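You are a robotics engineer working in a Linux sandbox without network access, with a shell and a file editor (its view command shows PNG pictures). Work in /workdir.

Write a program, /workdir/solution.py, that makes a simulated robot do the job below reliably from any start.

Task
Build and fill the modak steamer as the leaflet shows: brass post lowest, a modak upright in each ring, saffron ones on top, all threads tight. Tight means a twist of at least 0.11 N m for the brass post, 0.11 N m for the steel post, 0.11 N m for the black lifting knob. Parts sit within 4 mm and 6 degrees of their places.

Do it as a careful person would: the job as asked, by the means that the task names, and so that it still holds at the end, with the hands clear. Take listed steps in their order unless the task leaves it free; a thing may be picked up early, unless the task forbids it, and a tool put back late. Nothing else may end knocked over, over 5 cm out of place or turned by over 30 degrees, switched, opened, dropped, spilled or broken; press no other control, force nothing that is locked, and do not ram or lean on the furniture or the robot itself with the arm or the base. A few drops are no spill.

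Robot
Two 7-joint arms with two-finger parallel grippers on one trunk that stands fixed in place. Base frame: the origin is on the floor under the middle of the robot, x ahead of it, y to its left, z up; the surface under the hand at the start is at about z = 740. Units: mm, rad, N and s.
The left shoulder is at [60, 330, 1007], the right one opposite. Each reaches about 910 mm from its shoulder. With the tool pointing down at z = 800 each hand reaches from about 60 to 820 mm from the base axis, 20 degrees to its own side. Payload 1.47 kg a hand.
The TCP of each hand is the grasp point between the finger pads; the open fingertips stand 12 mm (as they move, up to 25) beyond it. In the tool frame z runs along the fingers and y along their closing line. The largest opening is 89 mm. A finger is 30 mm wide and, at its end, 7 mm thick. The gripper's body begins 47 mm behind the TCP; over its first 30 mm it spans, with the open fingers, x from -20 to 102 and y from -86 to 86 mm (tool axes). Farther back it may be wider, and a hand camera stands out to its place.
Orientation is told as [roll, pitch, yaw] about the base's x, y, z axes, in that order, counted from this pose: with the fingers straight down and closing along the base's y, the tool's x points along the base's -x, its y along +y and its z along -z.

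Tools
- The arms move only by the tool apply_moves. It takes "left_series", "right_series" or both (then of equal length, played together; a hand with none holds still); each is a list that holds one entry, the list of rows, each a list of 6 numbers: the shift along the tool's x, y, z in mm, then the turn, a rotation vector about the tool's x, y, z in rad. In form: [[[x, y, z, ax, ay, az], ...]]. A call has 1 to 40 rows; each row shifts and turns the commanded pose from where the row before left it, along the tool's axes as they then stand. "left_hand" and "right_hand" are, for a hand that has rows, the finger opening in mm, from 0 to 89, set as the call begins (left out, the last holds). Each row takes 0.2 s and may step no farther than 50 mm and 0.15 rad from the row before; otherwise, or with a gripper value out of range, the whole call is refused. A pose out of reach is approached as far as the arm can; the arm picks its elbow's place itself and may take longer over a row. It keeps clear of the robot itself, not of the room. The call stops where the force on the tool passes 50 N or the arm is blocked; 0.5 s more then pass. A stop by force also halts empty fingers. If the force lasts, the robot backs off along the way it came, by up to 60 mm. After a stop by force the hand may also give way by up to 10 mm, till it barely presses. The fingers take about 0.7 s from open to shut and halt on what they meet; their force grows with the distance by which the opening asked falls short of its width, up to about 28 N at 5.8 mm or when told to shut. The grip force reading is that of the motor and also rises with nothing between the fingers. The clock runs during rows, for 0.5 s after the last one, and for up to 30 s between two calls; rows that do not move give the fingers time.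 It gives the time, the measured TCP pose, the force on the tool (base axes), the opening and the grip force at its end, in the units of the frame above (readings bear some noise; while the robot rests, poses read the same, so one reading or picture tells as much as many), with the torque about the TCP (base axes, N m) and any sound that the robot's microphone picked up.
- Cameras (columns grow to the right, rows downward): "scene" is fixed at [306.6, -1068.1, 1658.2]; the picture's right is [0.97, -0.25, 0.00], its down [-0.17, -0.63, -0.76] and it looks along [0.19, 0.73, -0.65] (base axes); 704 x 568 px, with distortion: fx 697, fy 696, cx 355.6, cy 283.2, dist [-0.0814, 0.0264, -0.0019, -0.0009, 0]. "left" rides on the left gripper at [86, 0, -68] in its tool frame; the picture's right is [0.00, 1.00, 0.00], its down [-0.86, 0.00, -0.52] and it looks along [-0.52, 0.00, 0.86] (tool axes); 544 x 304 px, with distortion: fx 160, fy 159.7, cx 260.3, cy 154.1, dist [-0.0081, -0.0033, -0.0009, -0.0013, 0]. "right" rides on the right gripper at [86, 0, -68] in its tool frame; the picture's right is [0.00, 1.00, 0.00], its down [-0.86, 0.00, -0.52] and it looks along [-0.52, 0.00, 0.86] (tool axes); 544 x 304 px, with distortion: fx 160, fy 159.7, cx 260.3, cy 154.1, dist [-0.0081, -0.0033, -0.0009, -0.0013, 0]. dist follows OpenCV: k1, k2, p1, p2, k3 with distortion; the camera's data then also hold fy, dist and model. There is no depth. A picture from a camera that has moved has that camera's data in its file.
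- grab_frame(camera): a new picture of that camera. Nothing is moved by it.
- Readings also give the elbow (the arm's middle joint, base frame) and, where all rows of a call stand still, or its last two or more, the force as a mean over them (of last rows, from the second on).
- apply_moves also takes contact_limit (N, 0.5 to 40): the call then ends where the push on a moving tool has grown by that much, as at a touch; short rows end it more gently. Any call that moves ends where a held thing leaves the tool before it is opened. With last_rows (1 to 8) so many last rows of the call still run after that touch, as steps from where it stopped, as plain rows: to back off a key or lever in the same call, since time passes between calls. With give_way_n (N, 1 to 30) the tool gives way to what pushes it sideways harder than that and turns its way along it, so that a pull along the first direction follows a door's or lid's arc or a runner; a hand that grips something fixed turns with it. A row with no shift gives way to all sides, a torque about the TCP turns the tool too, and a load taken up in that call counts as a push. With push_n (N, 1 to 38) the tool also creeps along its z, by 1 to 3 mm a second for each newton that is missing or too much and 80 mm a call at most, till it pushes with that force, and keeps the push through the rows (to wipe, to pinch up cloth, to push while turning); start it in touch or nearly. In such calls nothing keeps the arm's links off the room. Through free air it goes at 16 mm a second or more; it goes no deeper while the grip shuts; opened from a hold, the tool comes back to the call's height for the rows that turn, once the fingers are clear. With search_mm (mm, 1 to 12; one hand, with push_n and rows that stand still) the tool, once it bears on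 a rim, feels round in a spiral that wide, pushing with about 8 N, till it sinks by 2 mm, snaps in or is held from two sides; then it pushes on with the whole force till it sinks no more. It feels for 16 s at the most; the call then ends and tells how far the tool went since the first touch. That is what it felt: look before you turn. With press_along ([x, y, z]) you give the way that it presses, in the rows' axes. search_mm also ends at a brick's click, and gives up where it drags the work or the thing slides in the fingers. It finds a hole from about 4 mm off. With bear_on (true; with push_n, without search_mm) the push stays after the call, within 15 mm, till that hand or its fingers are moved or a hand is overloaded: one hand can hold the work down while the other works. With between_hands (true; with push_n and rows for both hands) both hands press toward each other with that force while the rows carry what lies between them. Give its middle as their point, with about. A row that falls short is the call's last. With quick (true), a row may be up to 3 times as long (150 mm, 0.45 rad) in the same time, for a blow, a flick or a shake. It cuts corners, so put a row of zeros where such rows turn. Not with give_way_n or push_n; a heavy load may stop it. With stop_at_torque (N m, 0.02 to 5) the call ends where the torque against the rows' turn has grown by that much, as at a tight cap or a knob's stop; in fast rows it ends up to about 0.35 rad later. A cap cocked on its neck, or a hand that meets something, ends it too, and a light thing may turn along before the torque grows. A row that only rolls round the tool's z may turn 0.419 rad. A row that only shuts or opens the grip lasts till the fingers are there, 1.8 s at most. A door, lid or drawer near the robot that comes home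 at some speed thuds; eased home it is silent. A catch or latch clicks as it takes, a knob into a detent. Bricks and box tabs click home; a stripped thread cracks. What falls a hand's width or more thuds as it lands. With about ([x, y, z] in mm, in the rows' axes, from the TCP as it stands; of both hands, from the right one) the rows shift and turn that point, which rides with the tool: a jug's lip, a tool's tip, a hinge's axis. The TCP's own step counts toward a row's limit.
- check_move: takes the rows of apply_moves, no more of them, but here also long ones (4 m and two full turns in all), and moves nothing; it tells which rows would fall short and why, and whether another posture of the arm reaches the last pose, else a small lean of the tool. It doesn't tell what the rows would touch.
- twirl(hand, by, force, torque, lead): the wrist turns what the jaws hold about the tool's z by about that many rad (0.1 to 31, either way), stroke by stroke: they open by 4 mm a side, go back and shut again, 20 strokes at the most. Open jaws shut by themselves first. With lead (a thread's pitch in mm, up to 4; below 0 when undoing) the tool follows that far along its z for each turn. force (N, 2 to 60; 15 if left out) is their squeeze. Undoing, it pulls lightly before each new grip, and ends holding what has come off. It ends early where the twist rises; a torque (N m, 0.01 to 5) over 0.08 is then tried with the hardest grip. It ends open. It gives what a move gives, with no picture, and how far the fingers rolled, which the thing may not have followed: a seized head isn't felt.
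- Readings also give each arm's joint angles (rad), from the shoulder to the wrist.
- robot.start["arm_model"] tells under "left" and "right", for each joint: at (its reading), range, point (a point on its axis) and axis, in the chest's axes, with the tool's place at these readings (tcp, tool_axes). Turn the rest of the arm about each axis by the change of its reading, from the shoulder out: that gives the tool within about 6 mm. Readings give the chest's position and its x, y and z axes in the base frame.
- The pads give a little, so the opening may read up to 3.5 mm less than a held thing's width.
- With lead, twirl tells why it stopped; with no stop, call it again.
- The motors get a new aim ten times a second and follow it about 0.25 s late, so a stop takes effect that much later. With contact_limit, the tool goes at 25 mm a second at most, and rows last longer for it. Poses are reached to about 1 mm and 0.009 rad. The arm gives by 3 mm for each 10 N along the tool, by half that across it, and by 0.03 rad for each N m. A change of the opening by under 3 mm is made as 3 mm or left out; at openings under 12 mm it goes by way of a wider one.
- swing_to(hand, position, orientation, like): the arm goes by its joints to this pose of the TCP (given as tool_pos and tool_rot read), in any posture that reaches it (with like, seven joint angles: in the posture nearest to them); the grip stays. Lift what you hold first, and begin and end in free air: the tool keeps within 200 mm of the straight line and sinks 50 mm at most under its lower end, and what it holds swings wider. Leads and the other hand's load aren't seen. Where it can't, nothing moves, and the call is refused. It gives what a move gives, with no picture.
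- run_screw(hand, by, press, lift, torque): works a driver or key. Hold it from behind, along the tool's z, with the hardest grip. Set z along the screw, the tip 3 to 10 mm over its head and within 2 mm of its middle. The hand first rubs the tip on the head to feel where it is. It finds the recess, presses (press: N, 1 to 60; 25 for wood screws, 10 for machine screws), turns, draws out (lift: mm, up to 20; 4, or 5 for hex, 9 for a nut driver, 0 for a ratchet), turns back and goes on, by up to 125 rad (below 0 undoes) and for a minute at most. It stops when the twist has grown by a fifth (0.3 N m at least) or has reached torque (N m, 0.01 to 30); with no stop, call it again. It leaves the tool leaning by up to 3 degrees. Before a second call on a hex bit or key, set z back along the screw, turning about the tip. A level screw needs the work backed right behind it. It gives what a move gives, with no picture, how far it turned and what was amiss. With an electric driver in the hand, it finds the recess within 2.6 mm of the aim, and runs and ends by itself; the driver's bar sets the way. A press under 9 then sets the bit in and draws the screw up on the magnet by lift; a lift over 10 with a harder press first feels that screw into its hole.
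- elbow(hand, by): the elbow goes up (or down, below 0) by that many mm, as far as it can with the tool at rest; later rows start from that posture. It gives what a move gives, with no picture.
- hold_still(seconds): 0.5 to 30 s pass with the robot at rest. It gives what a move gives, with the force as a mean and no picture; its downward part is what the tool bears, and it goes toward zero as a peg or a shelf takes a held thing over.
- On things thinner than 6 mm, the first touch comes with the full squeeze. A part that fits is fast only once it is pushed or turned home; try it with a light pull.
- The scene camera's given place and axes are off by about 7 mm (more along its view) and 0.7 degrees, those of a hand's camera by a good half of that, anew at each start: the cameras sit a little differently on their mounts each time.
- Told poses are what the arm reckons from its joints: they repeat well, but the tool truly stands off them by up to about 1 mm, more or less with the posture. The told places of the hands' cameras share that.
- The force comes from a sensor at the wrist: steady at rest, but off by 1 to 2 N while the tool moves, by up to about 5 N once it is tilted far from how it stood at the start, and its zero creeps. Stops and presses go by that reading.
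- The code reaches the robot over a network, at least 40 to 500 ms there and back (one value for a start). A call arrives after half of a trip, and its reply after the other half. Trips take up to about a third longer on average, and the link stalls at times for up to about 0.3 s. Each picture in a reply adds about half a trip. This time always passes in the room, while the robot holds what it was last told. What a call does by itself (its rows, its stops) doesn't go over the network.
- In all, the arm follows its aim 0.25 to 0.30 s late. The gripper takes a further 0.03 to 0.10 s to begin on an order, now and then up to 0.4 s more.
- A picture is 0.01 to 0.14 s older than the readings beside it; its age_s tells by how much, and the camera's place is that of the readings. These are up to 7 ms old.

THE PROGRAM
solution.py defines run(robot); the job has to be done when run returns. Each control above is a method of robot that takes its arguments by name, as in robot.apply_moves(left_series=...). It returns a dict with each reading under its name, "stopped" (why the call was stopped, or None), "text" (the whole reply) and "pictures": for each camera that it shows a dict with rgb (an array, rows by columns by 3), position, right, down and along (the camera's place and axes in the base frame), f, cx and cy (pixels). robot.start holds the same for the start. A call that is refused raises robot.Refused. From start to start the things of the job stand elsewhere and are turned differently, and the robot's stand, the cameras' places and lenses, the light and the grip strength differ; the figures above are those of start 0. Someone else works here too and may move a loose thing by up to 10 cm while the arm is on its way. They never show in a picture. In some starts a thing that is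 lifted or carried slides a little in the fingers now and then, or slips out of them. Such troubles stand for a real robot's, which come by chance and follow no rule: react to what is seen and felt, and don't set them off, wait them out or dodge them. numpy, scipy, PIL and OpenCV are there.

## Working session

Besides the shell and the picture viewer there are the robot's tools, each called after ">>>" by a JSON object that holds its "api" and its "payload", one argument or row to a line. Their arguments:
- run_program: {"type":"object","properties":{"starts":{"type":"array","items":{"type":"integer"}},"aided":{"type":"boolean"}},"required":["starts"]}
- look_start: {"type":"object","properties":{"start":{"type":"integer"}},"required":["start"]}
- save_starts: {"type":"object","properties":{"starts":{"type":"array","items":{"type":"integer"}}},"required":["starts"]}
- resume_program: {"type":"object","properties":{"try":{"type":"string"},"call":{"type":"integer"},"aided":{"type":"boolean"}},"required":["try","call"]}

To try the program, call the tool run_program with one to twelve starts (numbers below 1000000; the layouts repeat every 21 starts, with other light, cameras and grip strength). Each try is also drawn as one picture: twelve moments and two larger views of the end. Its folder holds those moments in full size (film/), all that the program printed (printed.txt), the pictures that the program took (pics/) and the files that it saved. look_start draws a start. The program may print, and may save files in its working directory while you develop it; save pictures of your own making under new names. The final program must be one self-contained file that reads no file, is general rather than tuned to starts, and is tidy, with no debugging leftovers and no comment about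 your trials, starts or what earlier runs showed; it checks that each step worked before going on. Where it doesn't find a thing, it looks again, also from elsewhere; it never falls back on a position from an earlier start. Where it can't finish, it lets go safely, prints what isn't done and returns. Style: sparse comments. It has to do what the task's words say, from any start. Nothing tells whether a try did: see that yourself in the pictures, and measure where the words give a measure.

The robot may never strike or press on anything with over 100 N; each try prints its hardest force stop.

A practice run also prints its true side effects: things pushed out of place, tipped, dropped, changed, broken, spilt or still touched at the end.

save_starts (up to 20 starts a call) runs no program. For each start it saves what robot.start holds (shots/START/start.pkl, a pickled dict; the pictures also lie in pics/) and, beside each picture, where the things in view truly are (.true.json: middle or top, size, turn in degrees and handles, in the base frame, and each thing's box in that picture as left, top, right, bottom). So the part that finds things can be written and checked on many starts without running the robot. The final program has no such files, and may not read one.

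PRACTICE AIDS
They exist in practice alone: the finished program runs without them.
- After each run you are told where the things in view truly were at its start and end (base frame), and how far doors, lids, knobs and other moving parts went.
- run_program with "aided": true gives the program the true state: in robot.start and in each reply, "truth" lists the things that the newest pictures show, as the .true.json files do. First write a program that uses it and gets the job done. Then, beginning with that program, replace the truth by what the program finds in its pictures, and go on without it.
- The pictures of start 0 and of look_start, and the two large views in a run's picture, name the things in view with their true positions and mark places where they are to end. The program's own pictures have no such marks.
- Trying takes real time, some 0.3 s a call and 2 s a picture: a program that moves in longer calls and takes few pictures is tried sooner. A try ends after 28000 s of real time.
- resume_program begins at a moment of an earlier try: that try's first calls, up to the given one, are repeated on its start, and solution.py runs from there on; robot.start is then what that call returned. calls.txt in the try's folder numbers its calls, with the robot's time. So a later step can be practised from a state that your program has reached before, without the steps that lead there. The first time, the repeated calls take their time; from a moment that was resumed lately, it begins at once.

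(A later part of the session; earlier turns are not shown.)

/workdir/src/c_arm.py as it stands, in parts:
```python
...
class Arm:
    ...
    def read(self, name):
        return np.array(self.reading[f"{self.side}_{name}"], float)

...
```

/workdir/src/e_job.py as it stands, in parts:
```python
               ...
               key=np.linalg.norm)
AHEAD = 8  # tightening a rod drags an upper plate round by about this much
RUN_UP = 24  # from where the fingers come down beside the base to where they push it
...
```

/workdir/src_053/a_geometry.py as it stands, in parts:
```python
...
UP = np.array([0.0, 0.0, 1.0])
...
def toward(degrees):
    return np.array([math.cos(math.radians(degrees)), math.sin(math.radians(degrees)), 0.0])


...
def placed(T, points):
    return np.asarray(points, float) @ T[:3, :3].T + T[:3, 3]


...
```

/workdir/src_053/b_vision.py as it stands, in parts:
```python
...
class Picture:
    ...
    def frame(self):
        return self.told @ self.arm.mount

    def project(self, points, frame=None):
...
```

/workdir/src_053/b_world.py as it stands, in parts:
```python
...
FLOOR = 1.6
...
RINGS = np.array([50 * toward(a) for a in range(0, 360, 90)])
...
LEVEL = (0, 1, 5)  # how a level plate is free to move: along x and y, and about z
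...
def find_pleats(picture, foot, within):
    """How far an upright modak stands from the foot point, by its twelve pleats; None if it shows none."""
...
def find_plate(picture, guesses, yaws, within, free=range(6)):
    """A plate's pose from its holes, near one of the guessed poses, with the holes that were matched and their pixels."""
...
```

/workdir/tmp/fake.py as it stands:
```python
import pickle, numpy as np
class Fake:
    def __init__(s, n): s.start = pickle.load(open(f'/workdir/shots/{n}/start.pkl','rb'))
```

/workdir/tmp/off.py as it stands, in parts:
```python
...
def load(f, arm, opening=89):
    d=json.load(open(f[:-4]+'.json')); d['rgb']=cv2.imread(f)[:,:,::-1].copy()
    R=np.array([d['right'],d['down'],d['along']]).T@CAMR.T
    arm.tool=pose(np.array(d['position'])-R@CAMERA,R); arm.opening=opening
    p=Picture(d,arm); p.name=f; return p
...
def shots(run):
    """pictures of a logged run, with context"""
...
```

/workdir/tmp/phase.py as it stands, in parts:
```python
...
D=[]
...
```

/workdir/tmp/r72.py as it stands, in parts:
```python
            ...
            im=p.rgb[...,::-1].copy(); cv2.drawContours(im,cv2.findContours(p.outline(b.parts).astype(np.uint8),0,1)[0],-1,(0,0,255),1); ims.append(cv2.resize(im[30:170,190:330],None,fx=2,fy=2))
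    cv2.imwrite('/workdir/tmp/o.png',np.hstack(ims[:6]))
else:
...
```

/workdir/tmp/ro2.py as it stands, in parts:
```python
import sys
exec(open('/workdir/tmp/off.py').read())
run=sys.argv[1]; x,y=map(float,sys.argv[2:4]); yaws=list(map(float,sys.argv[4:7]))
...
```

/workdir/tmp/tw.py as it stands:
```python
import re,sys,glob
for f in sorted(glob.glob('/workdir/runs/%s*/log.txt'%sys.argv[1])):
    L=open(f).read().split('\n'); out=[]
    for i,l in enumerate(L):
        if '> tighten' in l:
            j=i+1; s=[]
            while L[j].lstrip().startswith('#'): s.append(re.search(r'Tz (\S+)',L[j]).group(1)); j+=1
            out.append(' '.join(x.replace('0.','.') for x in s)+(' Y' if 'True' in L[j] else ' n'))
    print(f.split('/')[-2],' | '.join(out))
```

>>> {"api": "run_program", "payload": {
  "starts": [93,89,96]
}}

```text
start 93: the program ran to its end; ended at 2292 s after 1101 calls; force stops 0; side effects: none; picture: runs/054_start93/film.png
truly, at the start (base frame, mm): steamer base middle [620.0, 250.0, 763.0], turned -90.0 degrees; steamer plate middle [371.0, 397.0, 747.0], turned 49.0 degrees; white modak middle [439.0, 241.0, 761.0], turned 105.0 degrees; white modak middle [604.0, -244.0, 761.0], turned -174.0 degrees; white modak middle [692.0, 56.0, 761.0], turned 86.0 degrees; white modak middle [364.0, 31.0, 761.0], turned -54.0 degrees; steamer plate middle [703.0, 697.0, 747.0], turned -12.0 degrees; white modak middle [751.0, 105.0, 761.0], turned -180.0 degrees; white modak middle [773.0, -89.0, 761.0], turned 36.0 degrees; white modak middle [438.0, -50.0, 761.0], turned -90.0 degrees; white modak middle [478.0, 117.0, 761.0], turned -57.0 degrees; steamer plate middle [700.0, 503.0, 747.0], turned -1.0 degrees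; saffron modak middle [526.0, -28.0, 761.0], turned -162.0 degrees; saffron modak middle [677.0, 123.0, 761.0], turned 150.0 degrees; saffron modak middle [563.0, -148.0, 761.0], turned -64.0 degrees; saffron modak middle [775.0, -2.0, 761.0], turned 129.0 degrees
truly, at the end (base frame, mm): steamer base middle [623.0, 250.0, 763.0], turned -93.0 degrees; steamer plate middle [624.0, 249.0, 779.0], turned -2.0 degrees; white modak middle [674.0, 247.0, 796.0], turned 115.0 degrees; white modak middle [674.0, 244.0, 857.0], turned -134.0 degrees; white modak middle [630.0, 299.0, 857.0], turned 22.0 degrees; white modak middle [627.0, 298.0, 796.0], turned -102.0 degrees; steamer plate middle [624.0, 249.0, 901.0], turned 81.0 degrees; white modak middle [618.0, 199.0, 857.0], turned 78.0 degrees; white modak middle [575.0, 255.0, 857.0], turned 19.0 degrees; white modak middle [576.0, 252.0, 796.0], turned -48.0 degrees; white modak middle [622.0, 199.0, 796.0], turned -122.0 degrees; steamer plate middle [623.0, 249.0, 840.0], turned -96.0 degrees; saffron modak middle [616.0, 199.0, 918.0], turned -170.0 degrees; saffron modak middle [674.0, 241.0, 918.0], turned 79.0 degrees; saffron modak middle [632.0, 297.0, 918.0], turned 64.0 degrees; saffron modak middle [575.0, 258.0, 918.0], turned 145.0 degrees
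wmodak: a modak does not stand in the middle of its ring
wmodak: a modak does not stand in the middle of its ring
plate: SLIP
plate: the plate did not come to sit over the stud
wmodak: SLIP
wmodak: a modak does not stand in the middle of its ring
smodak: SLIP
smodak: SLIP
the steamer is built and filled
calls 1101 pics 260 t 2291.9

start 89: the program ran to its end; ended at 1783 s after 822 calls; force stops 0; side effects: none; picture: runs/054_start89/film.png
truly, at the start (base frame, mm): steamer base middle [620.0, -79.0, 763.0], turned -90.0 degrees; steamer plate middle [508.0, 121.0, 747.0], turned -106.0 degrees; white modak middle [533.0, -398.0, 761.0], turned -68.0 degrees; white modak middle [768.0, -375.0, 761.0], turned 165.0 degrees; white modak middle [441.0, -176.0, 761.0], turned -8.0 degrees; white modak middle [799.0, -152.0, 761.0], turned -46.0 degrees; steamer plate middle [720.0, 359.0, 747.0], turned -100.0 degrees; white modak middle [517.0, -288.0, 761.0], turned 74.0 degrees; white modak middle [583.0, -333.0, 761.0], turned -98.0 degrees; white modak middle [384.0, -250.0, 761.0], turned 32.0 degrees; white modak middle [651.0, -345.0, 761.0], turned -41.0 degrees; steamer plate middle [789.0, 159.0, 747.0], turned -55.0 degrees; saffron modak middle [771.0, -262.0, 761.0], turned 124.0 degrees; saffron modak middle [413.0, -31.0, 761.0], turned -98.0 degrees; saffron modak middle [486.0, -39.0, 761.0], turned -168.0 degrees; saffron modak middle [698.0, -467.0, 761.0], turned 54.0 degrees
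truly, at the end (base frame, mm): steamer base middle [618.0, -81.0, 763.0], turned -92.0 degrees; steamer plate middle [618.0, -81.0, 779.0], turned -92.0 degrees; white modak middle [568.0, -81.0, 796.0], turned -62.0 degrees; white modak middle [612.0, -130.0, 857.0], turned -112.0 degrees; white modak middle [618.0, -30.0, 796.0], turned 58.0 degrees; white modak middle [572.0, -77.0, 857.0], turned -68.0 degrees; steamer plate middle [617.0, -81.0, 901.0], turned 164.0 degrees; white modak middle [616.0, -131.0, 796.0], turned 158.0 degrees; white modak middle [668.0, -90.0, 857.0], turned -107.0 degrees; white modak middle [668.0, -84.0, 796.0], turned 16.0 degrees; white modak middle [625.0, -31.0, 857.0], turned 41.0 degrees; steamer plate middle [618.0, -82.0, 840.0], turned -98.0 degrees; saffron modak middle [570.0, -69.0, 918.0], turned 102.0 degrees; saffron modak middle [666.0, -95.0, 918.0], turned -154.0 degrees; saffron modak middle [631.0, -33.0, 918.0], turned -34.0 degrees; saffron modak middle [604.0, -128.0, 918.0], turned 140.0 degrees
plate: SLIP
plate: the plate has moved
the steamer is built and filled
calls 822 pics 166 t 1783.3

start 96: the program ran to its end; ended at 2449 s after 1233 calls; force stops 0; side effects: none; picture: runs/054_start96/film.png
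truly, at the start (base frame, mm): steamer base middle [612.0, 37.0, 763.0], turned -91.0 degrees; steamer plate middle [482.0, 251.0, 747.0], turned -67.0 degrees; white modak middle [451.0, -75.0, 761.0], turned -143.0 degrees; white modak middle [464.0, 88.0, 761.0], turned -32.0 degrees; white modak middle [419.0, -159.0, 761.0], turned -30.0 degrees; white modak middle [800.0, -187.0, 761.0], turned -166.0 degrees; steamer plate middle [694.0, 536.0, 747.0], turned 59.0 degrees; white modak middle [685.0, -148.0, 761.0], turned 130.0 degrees; white modak middle [578.0, -263.0, 761.0], turned 60.0 degrees; white modak middle [339.0, -251.0, 761.0], turned -164.0 degrees; white modak middle [590.0, -383.0, 761.0], turned -71.0 degrees; steamer plate middle [706.0, 281.0, 747.0], turned -63.0 degrees; saffron modak middle [508.0, -289.0, 761.0], turned -170.0 degrees; saffron modak middle [662.0, -265.0, 761.0], turned 52.0 degrees; saffron modak middle [756.0, -412.0, 761.0], turned -33.0 degrees; saffron modak middle [614.0, -157.0, 761.0], turned 179.0 degrees
truly, at the end (base frame, mm): steamer base middle [609.0, 36.0, 763.0], turned -93.0 degrees; steamer plate middle [609.0, 36.0, 779.0], turned -92.0 degrees; white modak middle [607.0, -14.0, 796.0], turned 170.0 degrees; white modak middle [560.0, 38.0, 796.0], turned -17.0 degrees; white modak middle [610.0, 84.0, 796.0], turned -69.0 degrees; white modak middle [561.0, 41.0, 857.0], turned -179.0 degrees; steamer plate middle [609.0, 37.0, 901.0], turned -8.0 degrees; white modak middle [604.0, -11.0, 857.0], turned -162.0 degrees; white modak middle [613.0, 88.0, 857.0], turned 135.0 degrees; white modak middle [660.0, 34.0, 796.0], turned -102.0 degrees; white modak middle [658.0, 32.0, 857.0],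 turned -130.0 degrees; steamer plate middle [609.0, 37.0, 840.0], turned -95.0 degrees; saffron modak middle [660.0, 30.0, 918.0], turned 177.0 degrees; saffron modak middle [601.0, -12.0, 918.0], turned 127.0 degrees; saffron modak middle [560.0, 43.0, 918.0], turned -30.0 degrees; saffron modak middle [615.0, 88.0, 918.0], turned -116.0 degrees
brass post: SLIP
brass post: SLIP
wmodak: SLIP
steel post: SLIP
wmodak: SLIP
wmodak: SLIP
plate: SLIP
knob: SLIP
the steamer is built and filled
calls 1233 pics 308 t 2448.8
```

```bash
cd /workdir && cat > tmp/chk.py <<'EOF'
import numpy as np,sys
def report(D):
    allr=[]
    for s,(b,st) in D.items():
        out=[];n=0
        for x,y,yaw,ms in st:
            rings=np.array([[x+50*np.cos(a),y+50*np.sin(a)] for a in np.radians(yaw+90*np.arange(4))])
            r=[np.linalg.norm(rings-m,axis=1).min() for m in ms]; allr+=r; out.append(max(r)); n+=len(ms)
        print(s,'listed',n,'worst per storey',np.round(out,1),'plate off axis',round(max(np.hypot(t[0]-b[0],t[1]-b[1]) for t in st),1),'yaw vs lowest',[(t[2]-st[0][2]+45)%90-45 for t in st[1:]])
    print('rms %.2f max %.1f'%(np.sqrt(np.mean(np.square(allr))),max(allr)))
EOF
python3 - <<'EOF'
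exec(open('/workdir/tmp/chk.py').read())
report({93:((623,250),[(624,249,-2,[(674,247),(627,298),(576,252),(622,199)]),(623,249,-96,[(674,244),(630,299),(618,199),(575,255)]),(624,249,81,[(616,199),(674,241),(632,297),(575,258)])]),
89:((618,-81),[(618,-81,-92,[(568,-81),(618,-30),(616,-131),(668,-84)]),(618,-82,-98,[(612,-130),(572,-77),(668,-90),(625,-31)]),(617,-81,164,[(570,-69),(666,-95),(631,-33),(604,-128)])]),
96:((609,36),[(609,36,-92,[(607,-14),(560,38),(610,84),(660,34)]),(609,37,-95,[(561,41),(604,-11),(613,88),(658,32)]),(609,37,-8,[(660,30),(601,-12),(560,43),(615,88)])])})
EOF
python3 tmp/tw.py 054
for s in 93 89; do echo == $s; python3 - <<EOF
import re
L=open('runs/054_start$s/log.txt').read().split('\n')
cur=None;line=[]
for l in L:
    t=l.strip()
    if t.startswith('> check_rings'): line=[t.split()[2][0]]
    m=re.match(r'> ring_offset \w+ (\d)',t)
    if m: cur=m.group(1)
    if t.startswith('< ring_offset'): line.append(cur+':'+re.sub(r'\s+',' ',t[14:]))
    if t.startswith('top T') and line: line.append(re.sub(r'\s+',' ',t[4:]))
    if t.startswith('< check_rings'): print(' '.join(line)); line=[]
    if t.startswith('!!') and l.startswith('  !!'): print('   ',t[:70])
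EOF
done
```

```text
93 listed 12 worst per storey [2.3 1.9 1.4] plate off axis 1.4 yaw vs lowest [-4, -7]
89 listed 12 worst per storey [2.  4.  2.1] plate off axis 1.0 yaw vs lowest [-6, -14]
96 listed 12 worst per storey [2.1 1.9 1.8] plate off axis 1.0 yaw vs lowest [-3, -6]
rms 1.53 max 4.0
054_start89 .17 .18 .15 .21 .19 Y | .11 .13 .14 .2 .17 Y | .06 .07 .09 .13 .12 .13 .16 .15 .17 .19 Y
054_start93 .19 .19 .25 Y | .14 .15 .16 .15 .17 .17 Y | .11 .13 .14 .13 .14 .14 .17 .17 Y
054_start96 .15 .23 .24 Y | .14 .15 .18 .17 .19 .21 Y | .14 .1 .14 .12 .14 .16 .16 Y
== 93
l T[622.46 249.1 772. ][ 0. 0. -2.3] 0:[0.5 0.25]
l T[622.4 249.11 772. ][ 0. 0. -2.4] 0:[ 0.75 -0.25] 1:[ 0. -1.]
l T[622.71 248.93 772. ][ 0. 0. -2.3] 0:[ 0.5 -0.25] 1:[ 0. -1.25] 3:[-0.75 -0.5 ]
l T[622.36 249.06 772. ][ 0. 0. -2.4] 0:[-0.5 0. ] 1:[ 0. -1.] 3:[-0.75 -0.75] 2:[1.5 1. ]
l T[622.59 249.18 772. ][ 0. 0. -2.4] 0:[ 0.25 -0.25] 1:[ 0.25 -1.25] 3:[-0.75 -0.75] 2:[1.5 0.5]
l T[623.05 248.26 833.6 ][ 0. 0. 87.3] 3:[-0.5 -0.25]
l T[623.3 248.79 833.6 ][ 0. 0. 87.3] 3:[ 0.75 -0.25] 0:[ 0.75 -0.25]
l T[623.08 248.56 833.6 ][ 0. 0. 87.3] 3:[ 1.25 -0.25] 0:[ 1.25 -0.25] 2:[-0.62 3.25]
    !! a modak does not stand in the middle of its ring
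l T[622.71 248.94 833.6 ][ 0. 0. 87.4] 3:[ 1. -0.5] 0:[ 0.5 -0.25] 2:[-0.75 -1.5 ]
r T[623.52 249.05 833.6 ][ 0. 0. 87.7] 3:[0.25 0. ] 0:[ 0.5 -0.25] 2:[-2.25 -2. ] 1:[0.75 1.5 ]
    !! a modak does not stand in the middle of its ring
l T[622.81 248.6 833.6 ][ 0. 0. 87.3] 3:[ 0.75 -0.5 ] 0:[0.25 0. ] 1:[1. 1.25] 2:[-1.25 -1. ]
l T[623. 248.53 833.6 ][ 0. 0. 87.3] 3:[ 0.75 -0.25] 0:[ 0.25 -0.25] 1:[1. 1.25] 2:[-0.75 -1. ]
    !! stopped in row 2 (left hand): the held thing left the tool; the com
l T[621.52 249.85 833.6 ][ 0. 0. 87.3] 3:[ 0.25 -0.25] 0:[ 0.25 -0.5 ] 1:[1.25 1.25] 2:[-0.75 3.62]
    !! the plate did not come to sit over the stud
    !! stopped in row 7 (left hand): the held thing left the tool; the com
l T[621.79 249.67 833.6 ][ 0. 0. 87.4] 3:[-0.5 -0.25] 0:[ 0. -0.25] 1:[1. 1.75]
l T[621.85 249.89 833.6 ][ 0. 0. 87.3] 3:[0.25 0. ] 0:[ 0. -0.5] 1:[0.75 1.25] 2:[-1.25 -3.88]
    !! a modak does not stand in the middle of its ring
l T[621.86 249.81 833.6 ][ 0. 0. 87.3] 3:[0.75 0.25] 0:[ 0. -0.25] 1:[0.75 1.5 ] 2:[-0.25 0. ]
l T[621.98 249.88 833.6 ][ 0. 0. 87.3] 3:[0.5 0.25] 0:[ 0. -0.25] 1:[0.75 1.25] 2:[-0.25 0. ]
l T[622.98 249.91 895.2 ][ 0. 0. 80.5] 3:[-0.5 -1. ]
    !! stopped in row 4 (left hand): the held thing left the tool; the com
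l T[622.84 249.95 895.2 ][ 0. 0. 80.5] 3:[-0.5 -0.75]
l T[623.07 249.73 895.2 ][ 0. 0. 80.5] 3:[-0.75 -1. ] 0:[ 0. -2.5]
    !! stopped in row 7 (left hand): the held thing left the tool; the com
l T[623.04 249.61 895.2 ][ 0. 0. 80.5] 3:[-1.5 -0.75] 0:[-0.5 -2.25]
l T[622.75 249.75 895.2 ][ 0. 0. 80.5] 3:[ 0.5 -0.75] 0:[-0.75 -2.25] 2:[-0.25 -0.25]
l T[622.36 249.77 895.2 ][ 0. 0. 80.7] 3:[ 0.25 -1. ] 0:[ 0.25 -2. ] 2:[ 0.25 -0.25] 1:[1.25 1. ]
== 89
    !! stopped in row 10 (left hand): the held thing left the tool; the co
r T[617.36 -81.89 772. ][ 0. 0. 88.3] 3:[ 0. -1.]
r T[617.67 -81.95 772. ][ 0. 0. 88.3] 3:[-0.25 -1. ] 0:[-1.75 1.25]
r T[617.56 -81.71 772. ][ 0. 0. 88.2] 3:[-0.5 -1. ] 0:[-1.75 0.75] 2:[-1. 0.]
r T[617.2 -81.81 772. ][ 0. 0. 88.3] 3:[ 0. -1.] 0:[-2.12 1. ] 2:[-0.5 0. ] 1:[ 0. -1.25]
r T[617.42 -82.03 772. ][ 0. 0. 88.3] 3:[-0.5 -1.5] 0:[-1.75 1.75] 2:[-1. 0.] 1:[ 0. -1.25]
    !! the plate has moved
r T[617.59 -81.97 772. ][ 0. 0. 88.3] 3:[-0.5 -1.5] 0:[-2. 1.5] 2:[-1. -0.25] 1:[ 0. -1.25]
r T[617.57 -82.92 833.6 ][ 0. 0. 87.5] 3:[ 0.5 -1.75]
r T[617.22 -82.99 833.6 ][ 0. 0. 87.5] 3:[ 0. -1.75] 0:[-0.25 0. ]
r T[617.27 -82.85 833.6 ][ 0. 0. 87.5] 3:[-0.25 -1.75] 0:[ 0. -0.25] 2:[-0.25 0.75]
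r T[617.2 -82.68 833.6 ][ 0. 0. 87.4] 3:[ 0.25 -1.5 ] 0:[-1. 0.5] 2:[0.25 0.5 ] 1:[ 1.5 -1.75]
r T[617.49 -82.98 833.6 ][ 0. 0. 87.5] 3:[ 0. -1.75] 0:[-1.25 0.5 ] 2:[0.25 0.5 ] 1:[ 1.5 -1.75]
r T[616.18 -82.56 895.2 ][ 0. 0. -16.] 0:[-0.75 -0.5 ]
r T[616.3 -82.43 895.2 ][ 0. 0. -15.9] 0:[ 0. -0.5] 1:[0. 0.5]
r T[616.26 -82.71 895.2 ][ 0. 0. -16.] 0:[-0.75 -0.75] 1:[-1. -1.5] 3:[0.5 1. ]
r T[616.18 -82.59 895.2 ][ 0. 0. -15.8] 0:[-0.75 -0.75] 1:[ 1.25 -0.25] 3:[0.75 1. ] 2:[ 1.25 -1.25]
```

```bash
cd /workdir && cat > tmp/rv.py <<'EOF'
import sys
exec(open('/workdir/tmp/off.py').read())
run=sys.argv[1]; P=shots(run); z=float(sys.argv[2]); ring=int(sys.argv[3]); tiles=[]
for n,p in enumerate(P,1):
    s=p.info
    if s['top'] is None or abs(s['top'][2,3]-z)>2 or ring not in s['above'][1]: continue
    top=s['top']; px=p.project(top[None,:3,3])[0]; d=np.linalg.norm(p.frame[:3,3]-top[:3,3])
    if not(0<px[0]<544 and 0<px[1]<304) or d>300: continue
    f=find_plate(p,[top],np.arange(-12,12.1,1.5),10,LEVEL); T=f[0] if f and len(f[1])>=10 else top
    foot=placed(T,RINGS[ring]+FLOOR*UP); o=find_pleats(p,foot,6)
    print(n,s['call'],s['side'],s['ctx'][-2:],'cam-foot',p.frame[:3,3]-foot,f and len(f[1]),o)
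    if o is None: continue
    c=p.project(foot[None]+15*UP)[0]; K=7; h=34
    M=np.array([[K,0,-K*(c[0]-h)],[0,K,-K*(c[1]-h)]]); im=cv2.warpAffine(p.rgb,M,(2*h*K,2*h*K),flags=cv2.INTER_CUBIC)
    circ=np.array([toward(a) for a in range(0,360,10)])
    for pts,col in((foot+[*o,0]+18.8*circ+12*UP,(255,0,0)),(foot+[*o,0]+2.3*circ+43*UP,(255,0,0)),(foot+21*circ,(0,255,0))):
        for q in p.project(pts): cv2.circle(im,tuple(np.rint(M@[*q,1]).astype(int)),1,col,-1)
    cv2.putText(im,str(n),(5,20),0,.7,(255,255,0),2); tiles.append(im)
cv2.imwrite('/workdir/tmp/o.png',np.hstack(tiles[:4])[:,:,::-1])
EOF
python3 tmp/rv.py runs/054_start89 833.6 1
```

```text
116 546 right ['check_rings', 'find_stack'] cam-foot [ 43.97  -4.83 153.63] 14 [ 1.5  -1.75]
117 548 right ['check_rings', 'find_stack'] cam-foot [ 43.59  -3.79 153.43] 16 [ 1.5  -1.75]
125 566 left ['find_fallen', 'survey'] cam-foot [ 62.2  164.27 217.01] 16 [ 2.  -1.5]
131 579 right ['find_fallen', 'survey'] cam-foot [  58.25 -114.61  219.81] 16 [ 2.  -1.5]
136 594 left ['add_plate', 'find_stack'] cam-foot [ 48.13   0.68 180.12] 13 [ 2.  -1.5]
137 596 left ['add_plate', 'plate_in_hand'] cam-foot [ 38.85 114.34 189.35] None None
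138 600 left ['add_plate', 'plate_in_hand'] cam-foot [ 36.76 116.63 147.47] None None
139 605 left ['add_plate'] cam-foot [ 47.9    0.78 260.83] None None
140 607 left ['add_plate'] cam-foot [ 46.62   1.16 220.82] None None
```

View /workdir/tmp/o.png

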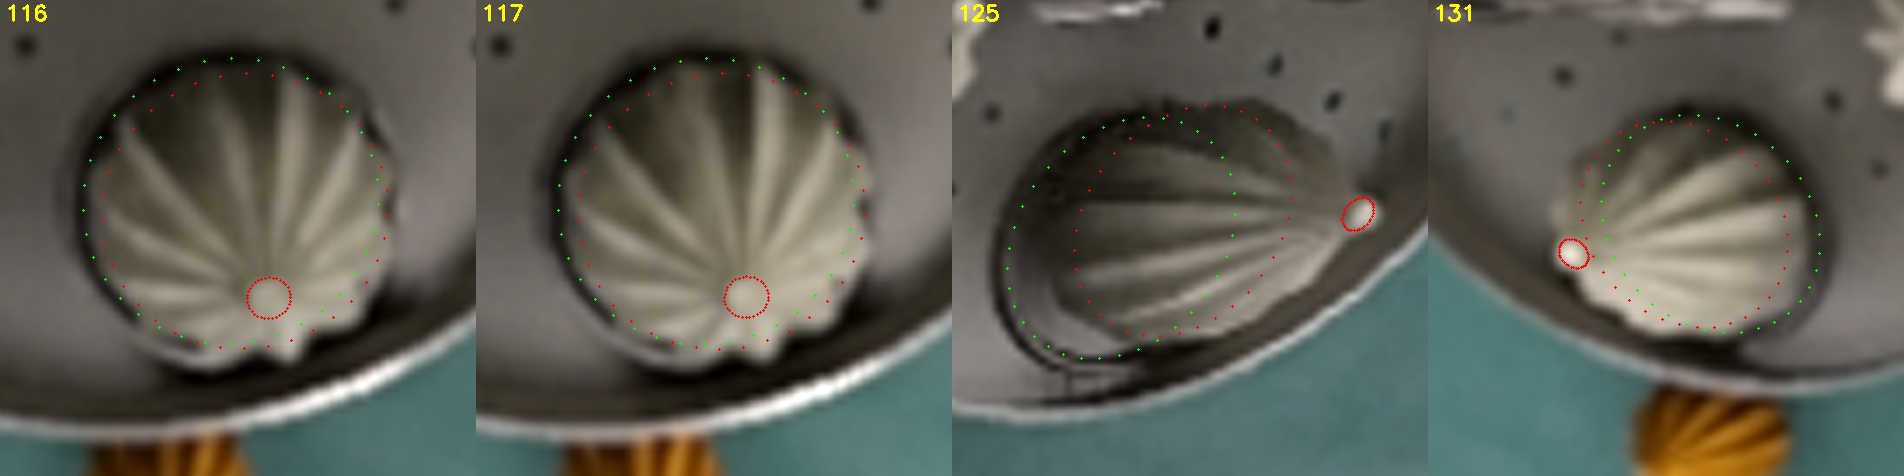

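```bash
cd /workdir && python3 - <<'EOF'
import glob,json,cv2,numpy as np
# the hand pictures in which the leaflet (bright, unsaturated paper) fills most of the view
best=[]
for f in glob.glob('runs/05[34]_start*/pics/*.png'):
    if 'scene' in f: continue
    d=json.load(open(f[:-4]+'.json')); p=np.array(d['position']); a=np.array(d['along'])
    v=np.array([960,-80,860])-p
    best.append((np.linalg.norm(v)/max(0.05,(v@a/np.linalg.norm(v)))**2,f))
for b in sorted(best)[:3]: print(b)
im=cv2.imread('runs/053_start91/film/'+sorted(__import__('os').listdir('runs/053_start91/film'))[-1]); print(im.shape)
s=im.shape[1]/480
src=np.float32([[296,8],[398,75],[351,163],[267,98]])*s
H=cv2.getPerspectiveTransform(src,np.float32([[0,0],[1100,0],[1100,900],[0,900]]))
cv2.imwrite('tmp/o.png',cv2.warpPerspective(im,H,(1100,900),flags=cv2.INTER_CUBIC))
EOF
ls tmp/*.png | head -30
```

```text
(np.float64(197.33077811985015), 'runs/053_start85/pics/542_right.png')
(np.float64(528.6246786529817), 'runs/053_start91/pics/744_left.png')
(np.float64(529.2698963827637), 'runs/053_start87/pics/327_right.png')
(400, 640, 3)
tmp/a.png
tmp/b.png
tmp/end53.png
tmp/knob.png
tmp/layouts.png
tmp/m0.png
tmp/m12.png
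tmp/m18.png
tmp/m6.png
tmp/o.png
tmp/o2.png
tmp/top.png
```

View /workdir/tmp/o.png

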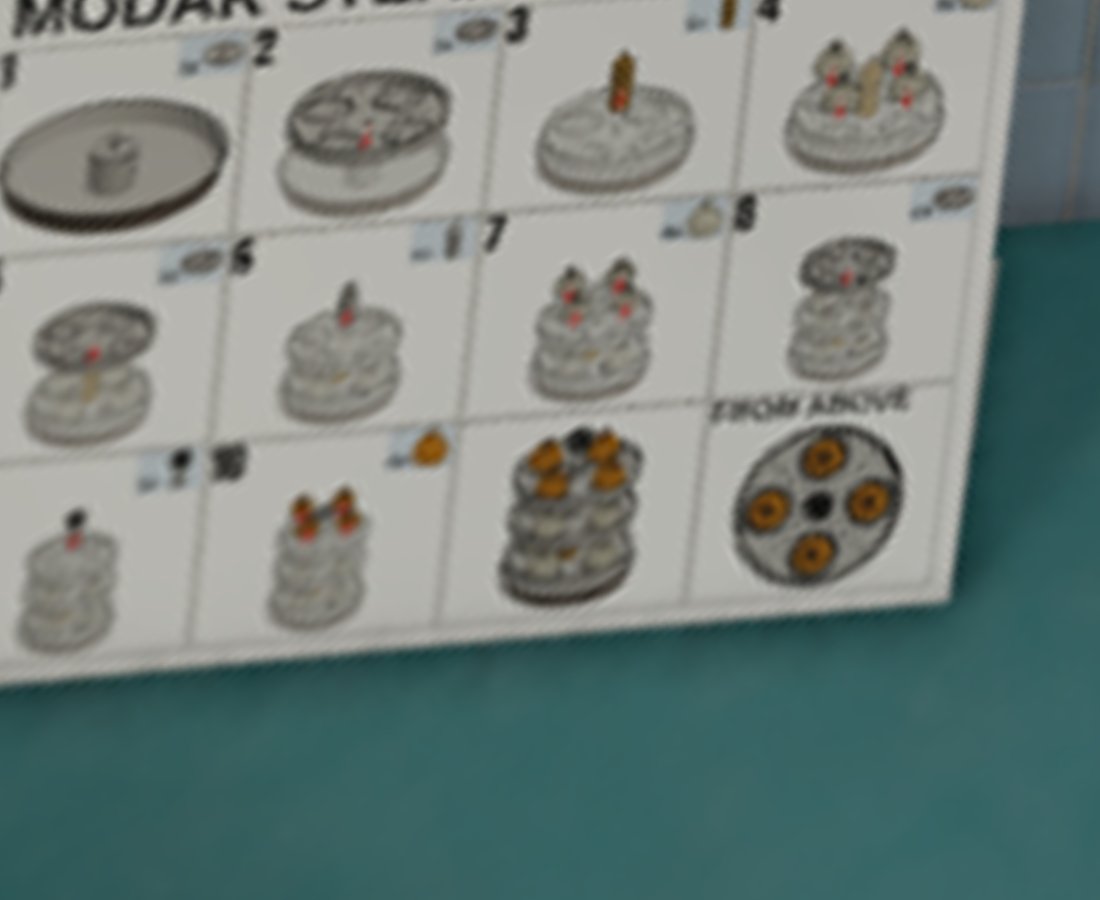

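View /workdir/start0/pics/000_scene.png

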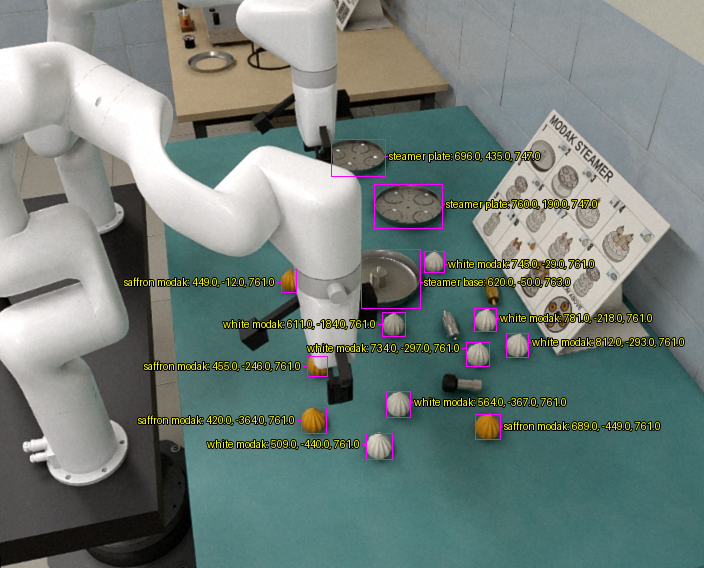

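```bash
cd /workdir && sed -i 's/^AHEAD = 8  #/AHEAD = 11  #/' src/e_job.py && ./build.sh && md5sum solution.py && grep -n "AHEAD" solution.py && (grep -n -E "open\(|np\.load|pickle|truth|imwrite|savez|_inject|_instrument" solution.py || echo "no leftovers") && timeout 300 python3 tmp/mock.py 3 13 14 | cut -c1-220; rm -rf src_055 && cp -r src src_055
```

```text
ae860d9c19104ecb9079b900ee7d2b21  solution.py
1498:AHEAD = 11  # tightening a rod drags an upper plate round by about this much
1802:                and abs(wrapped(plate.heading - heading_of(self.top[:3, 0]) - AHEAD, 90)) < 8)
1806:            return spins(pose(at_height(base.at, BOSS)) if base else self.top @ pose(STOREY * UP, about(UP, AHEAD)), 90)
no leftovers
13 16 Lpl0|Rbr_0 Lbr_42 Lbr0|L0|L0|L0|L0|Lpl0|Rst_0 Rst_42 Lst0|L0|L0|R15|R8|Lpl0|Rkn_36 Lkn0|L0|L0|L15|R42 R0 | calls 378 pics 87 rows 3195 31s
14 17 Lpl0|Rbr_0 Rbr_42 Lbr0|L0|L0|L0|L0|Lpl0|Rst_42 Lst0|L15|R8|R29|R29|Lpl0|Rkn_0 Rkn_36 Lkn0|L0|L0|L29|R8 | calls 365 pics 84 rows 3066 28s
```

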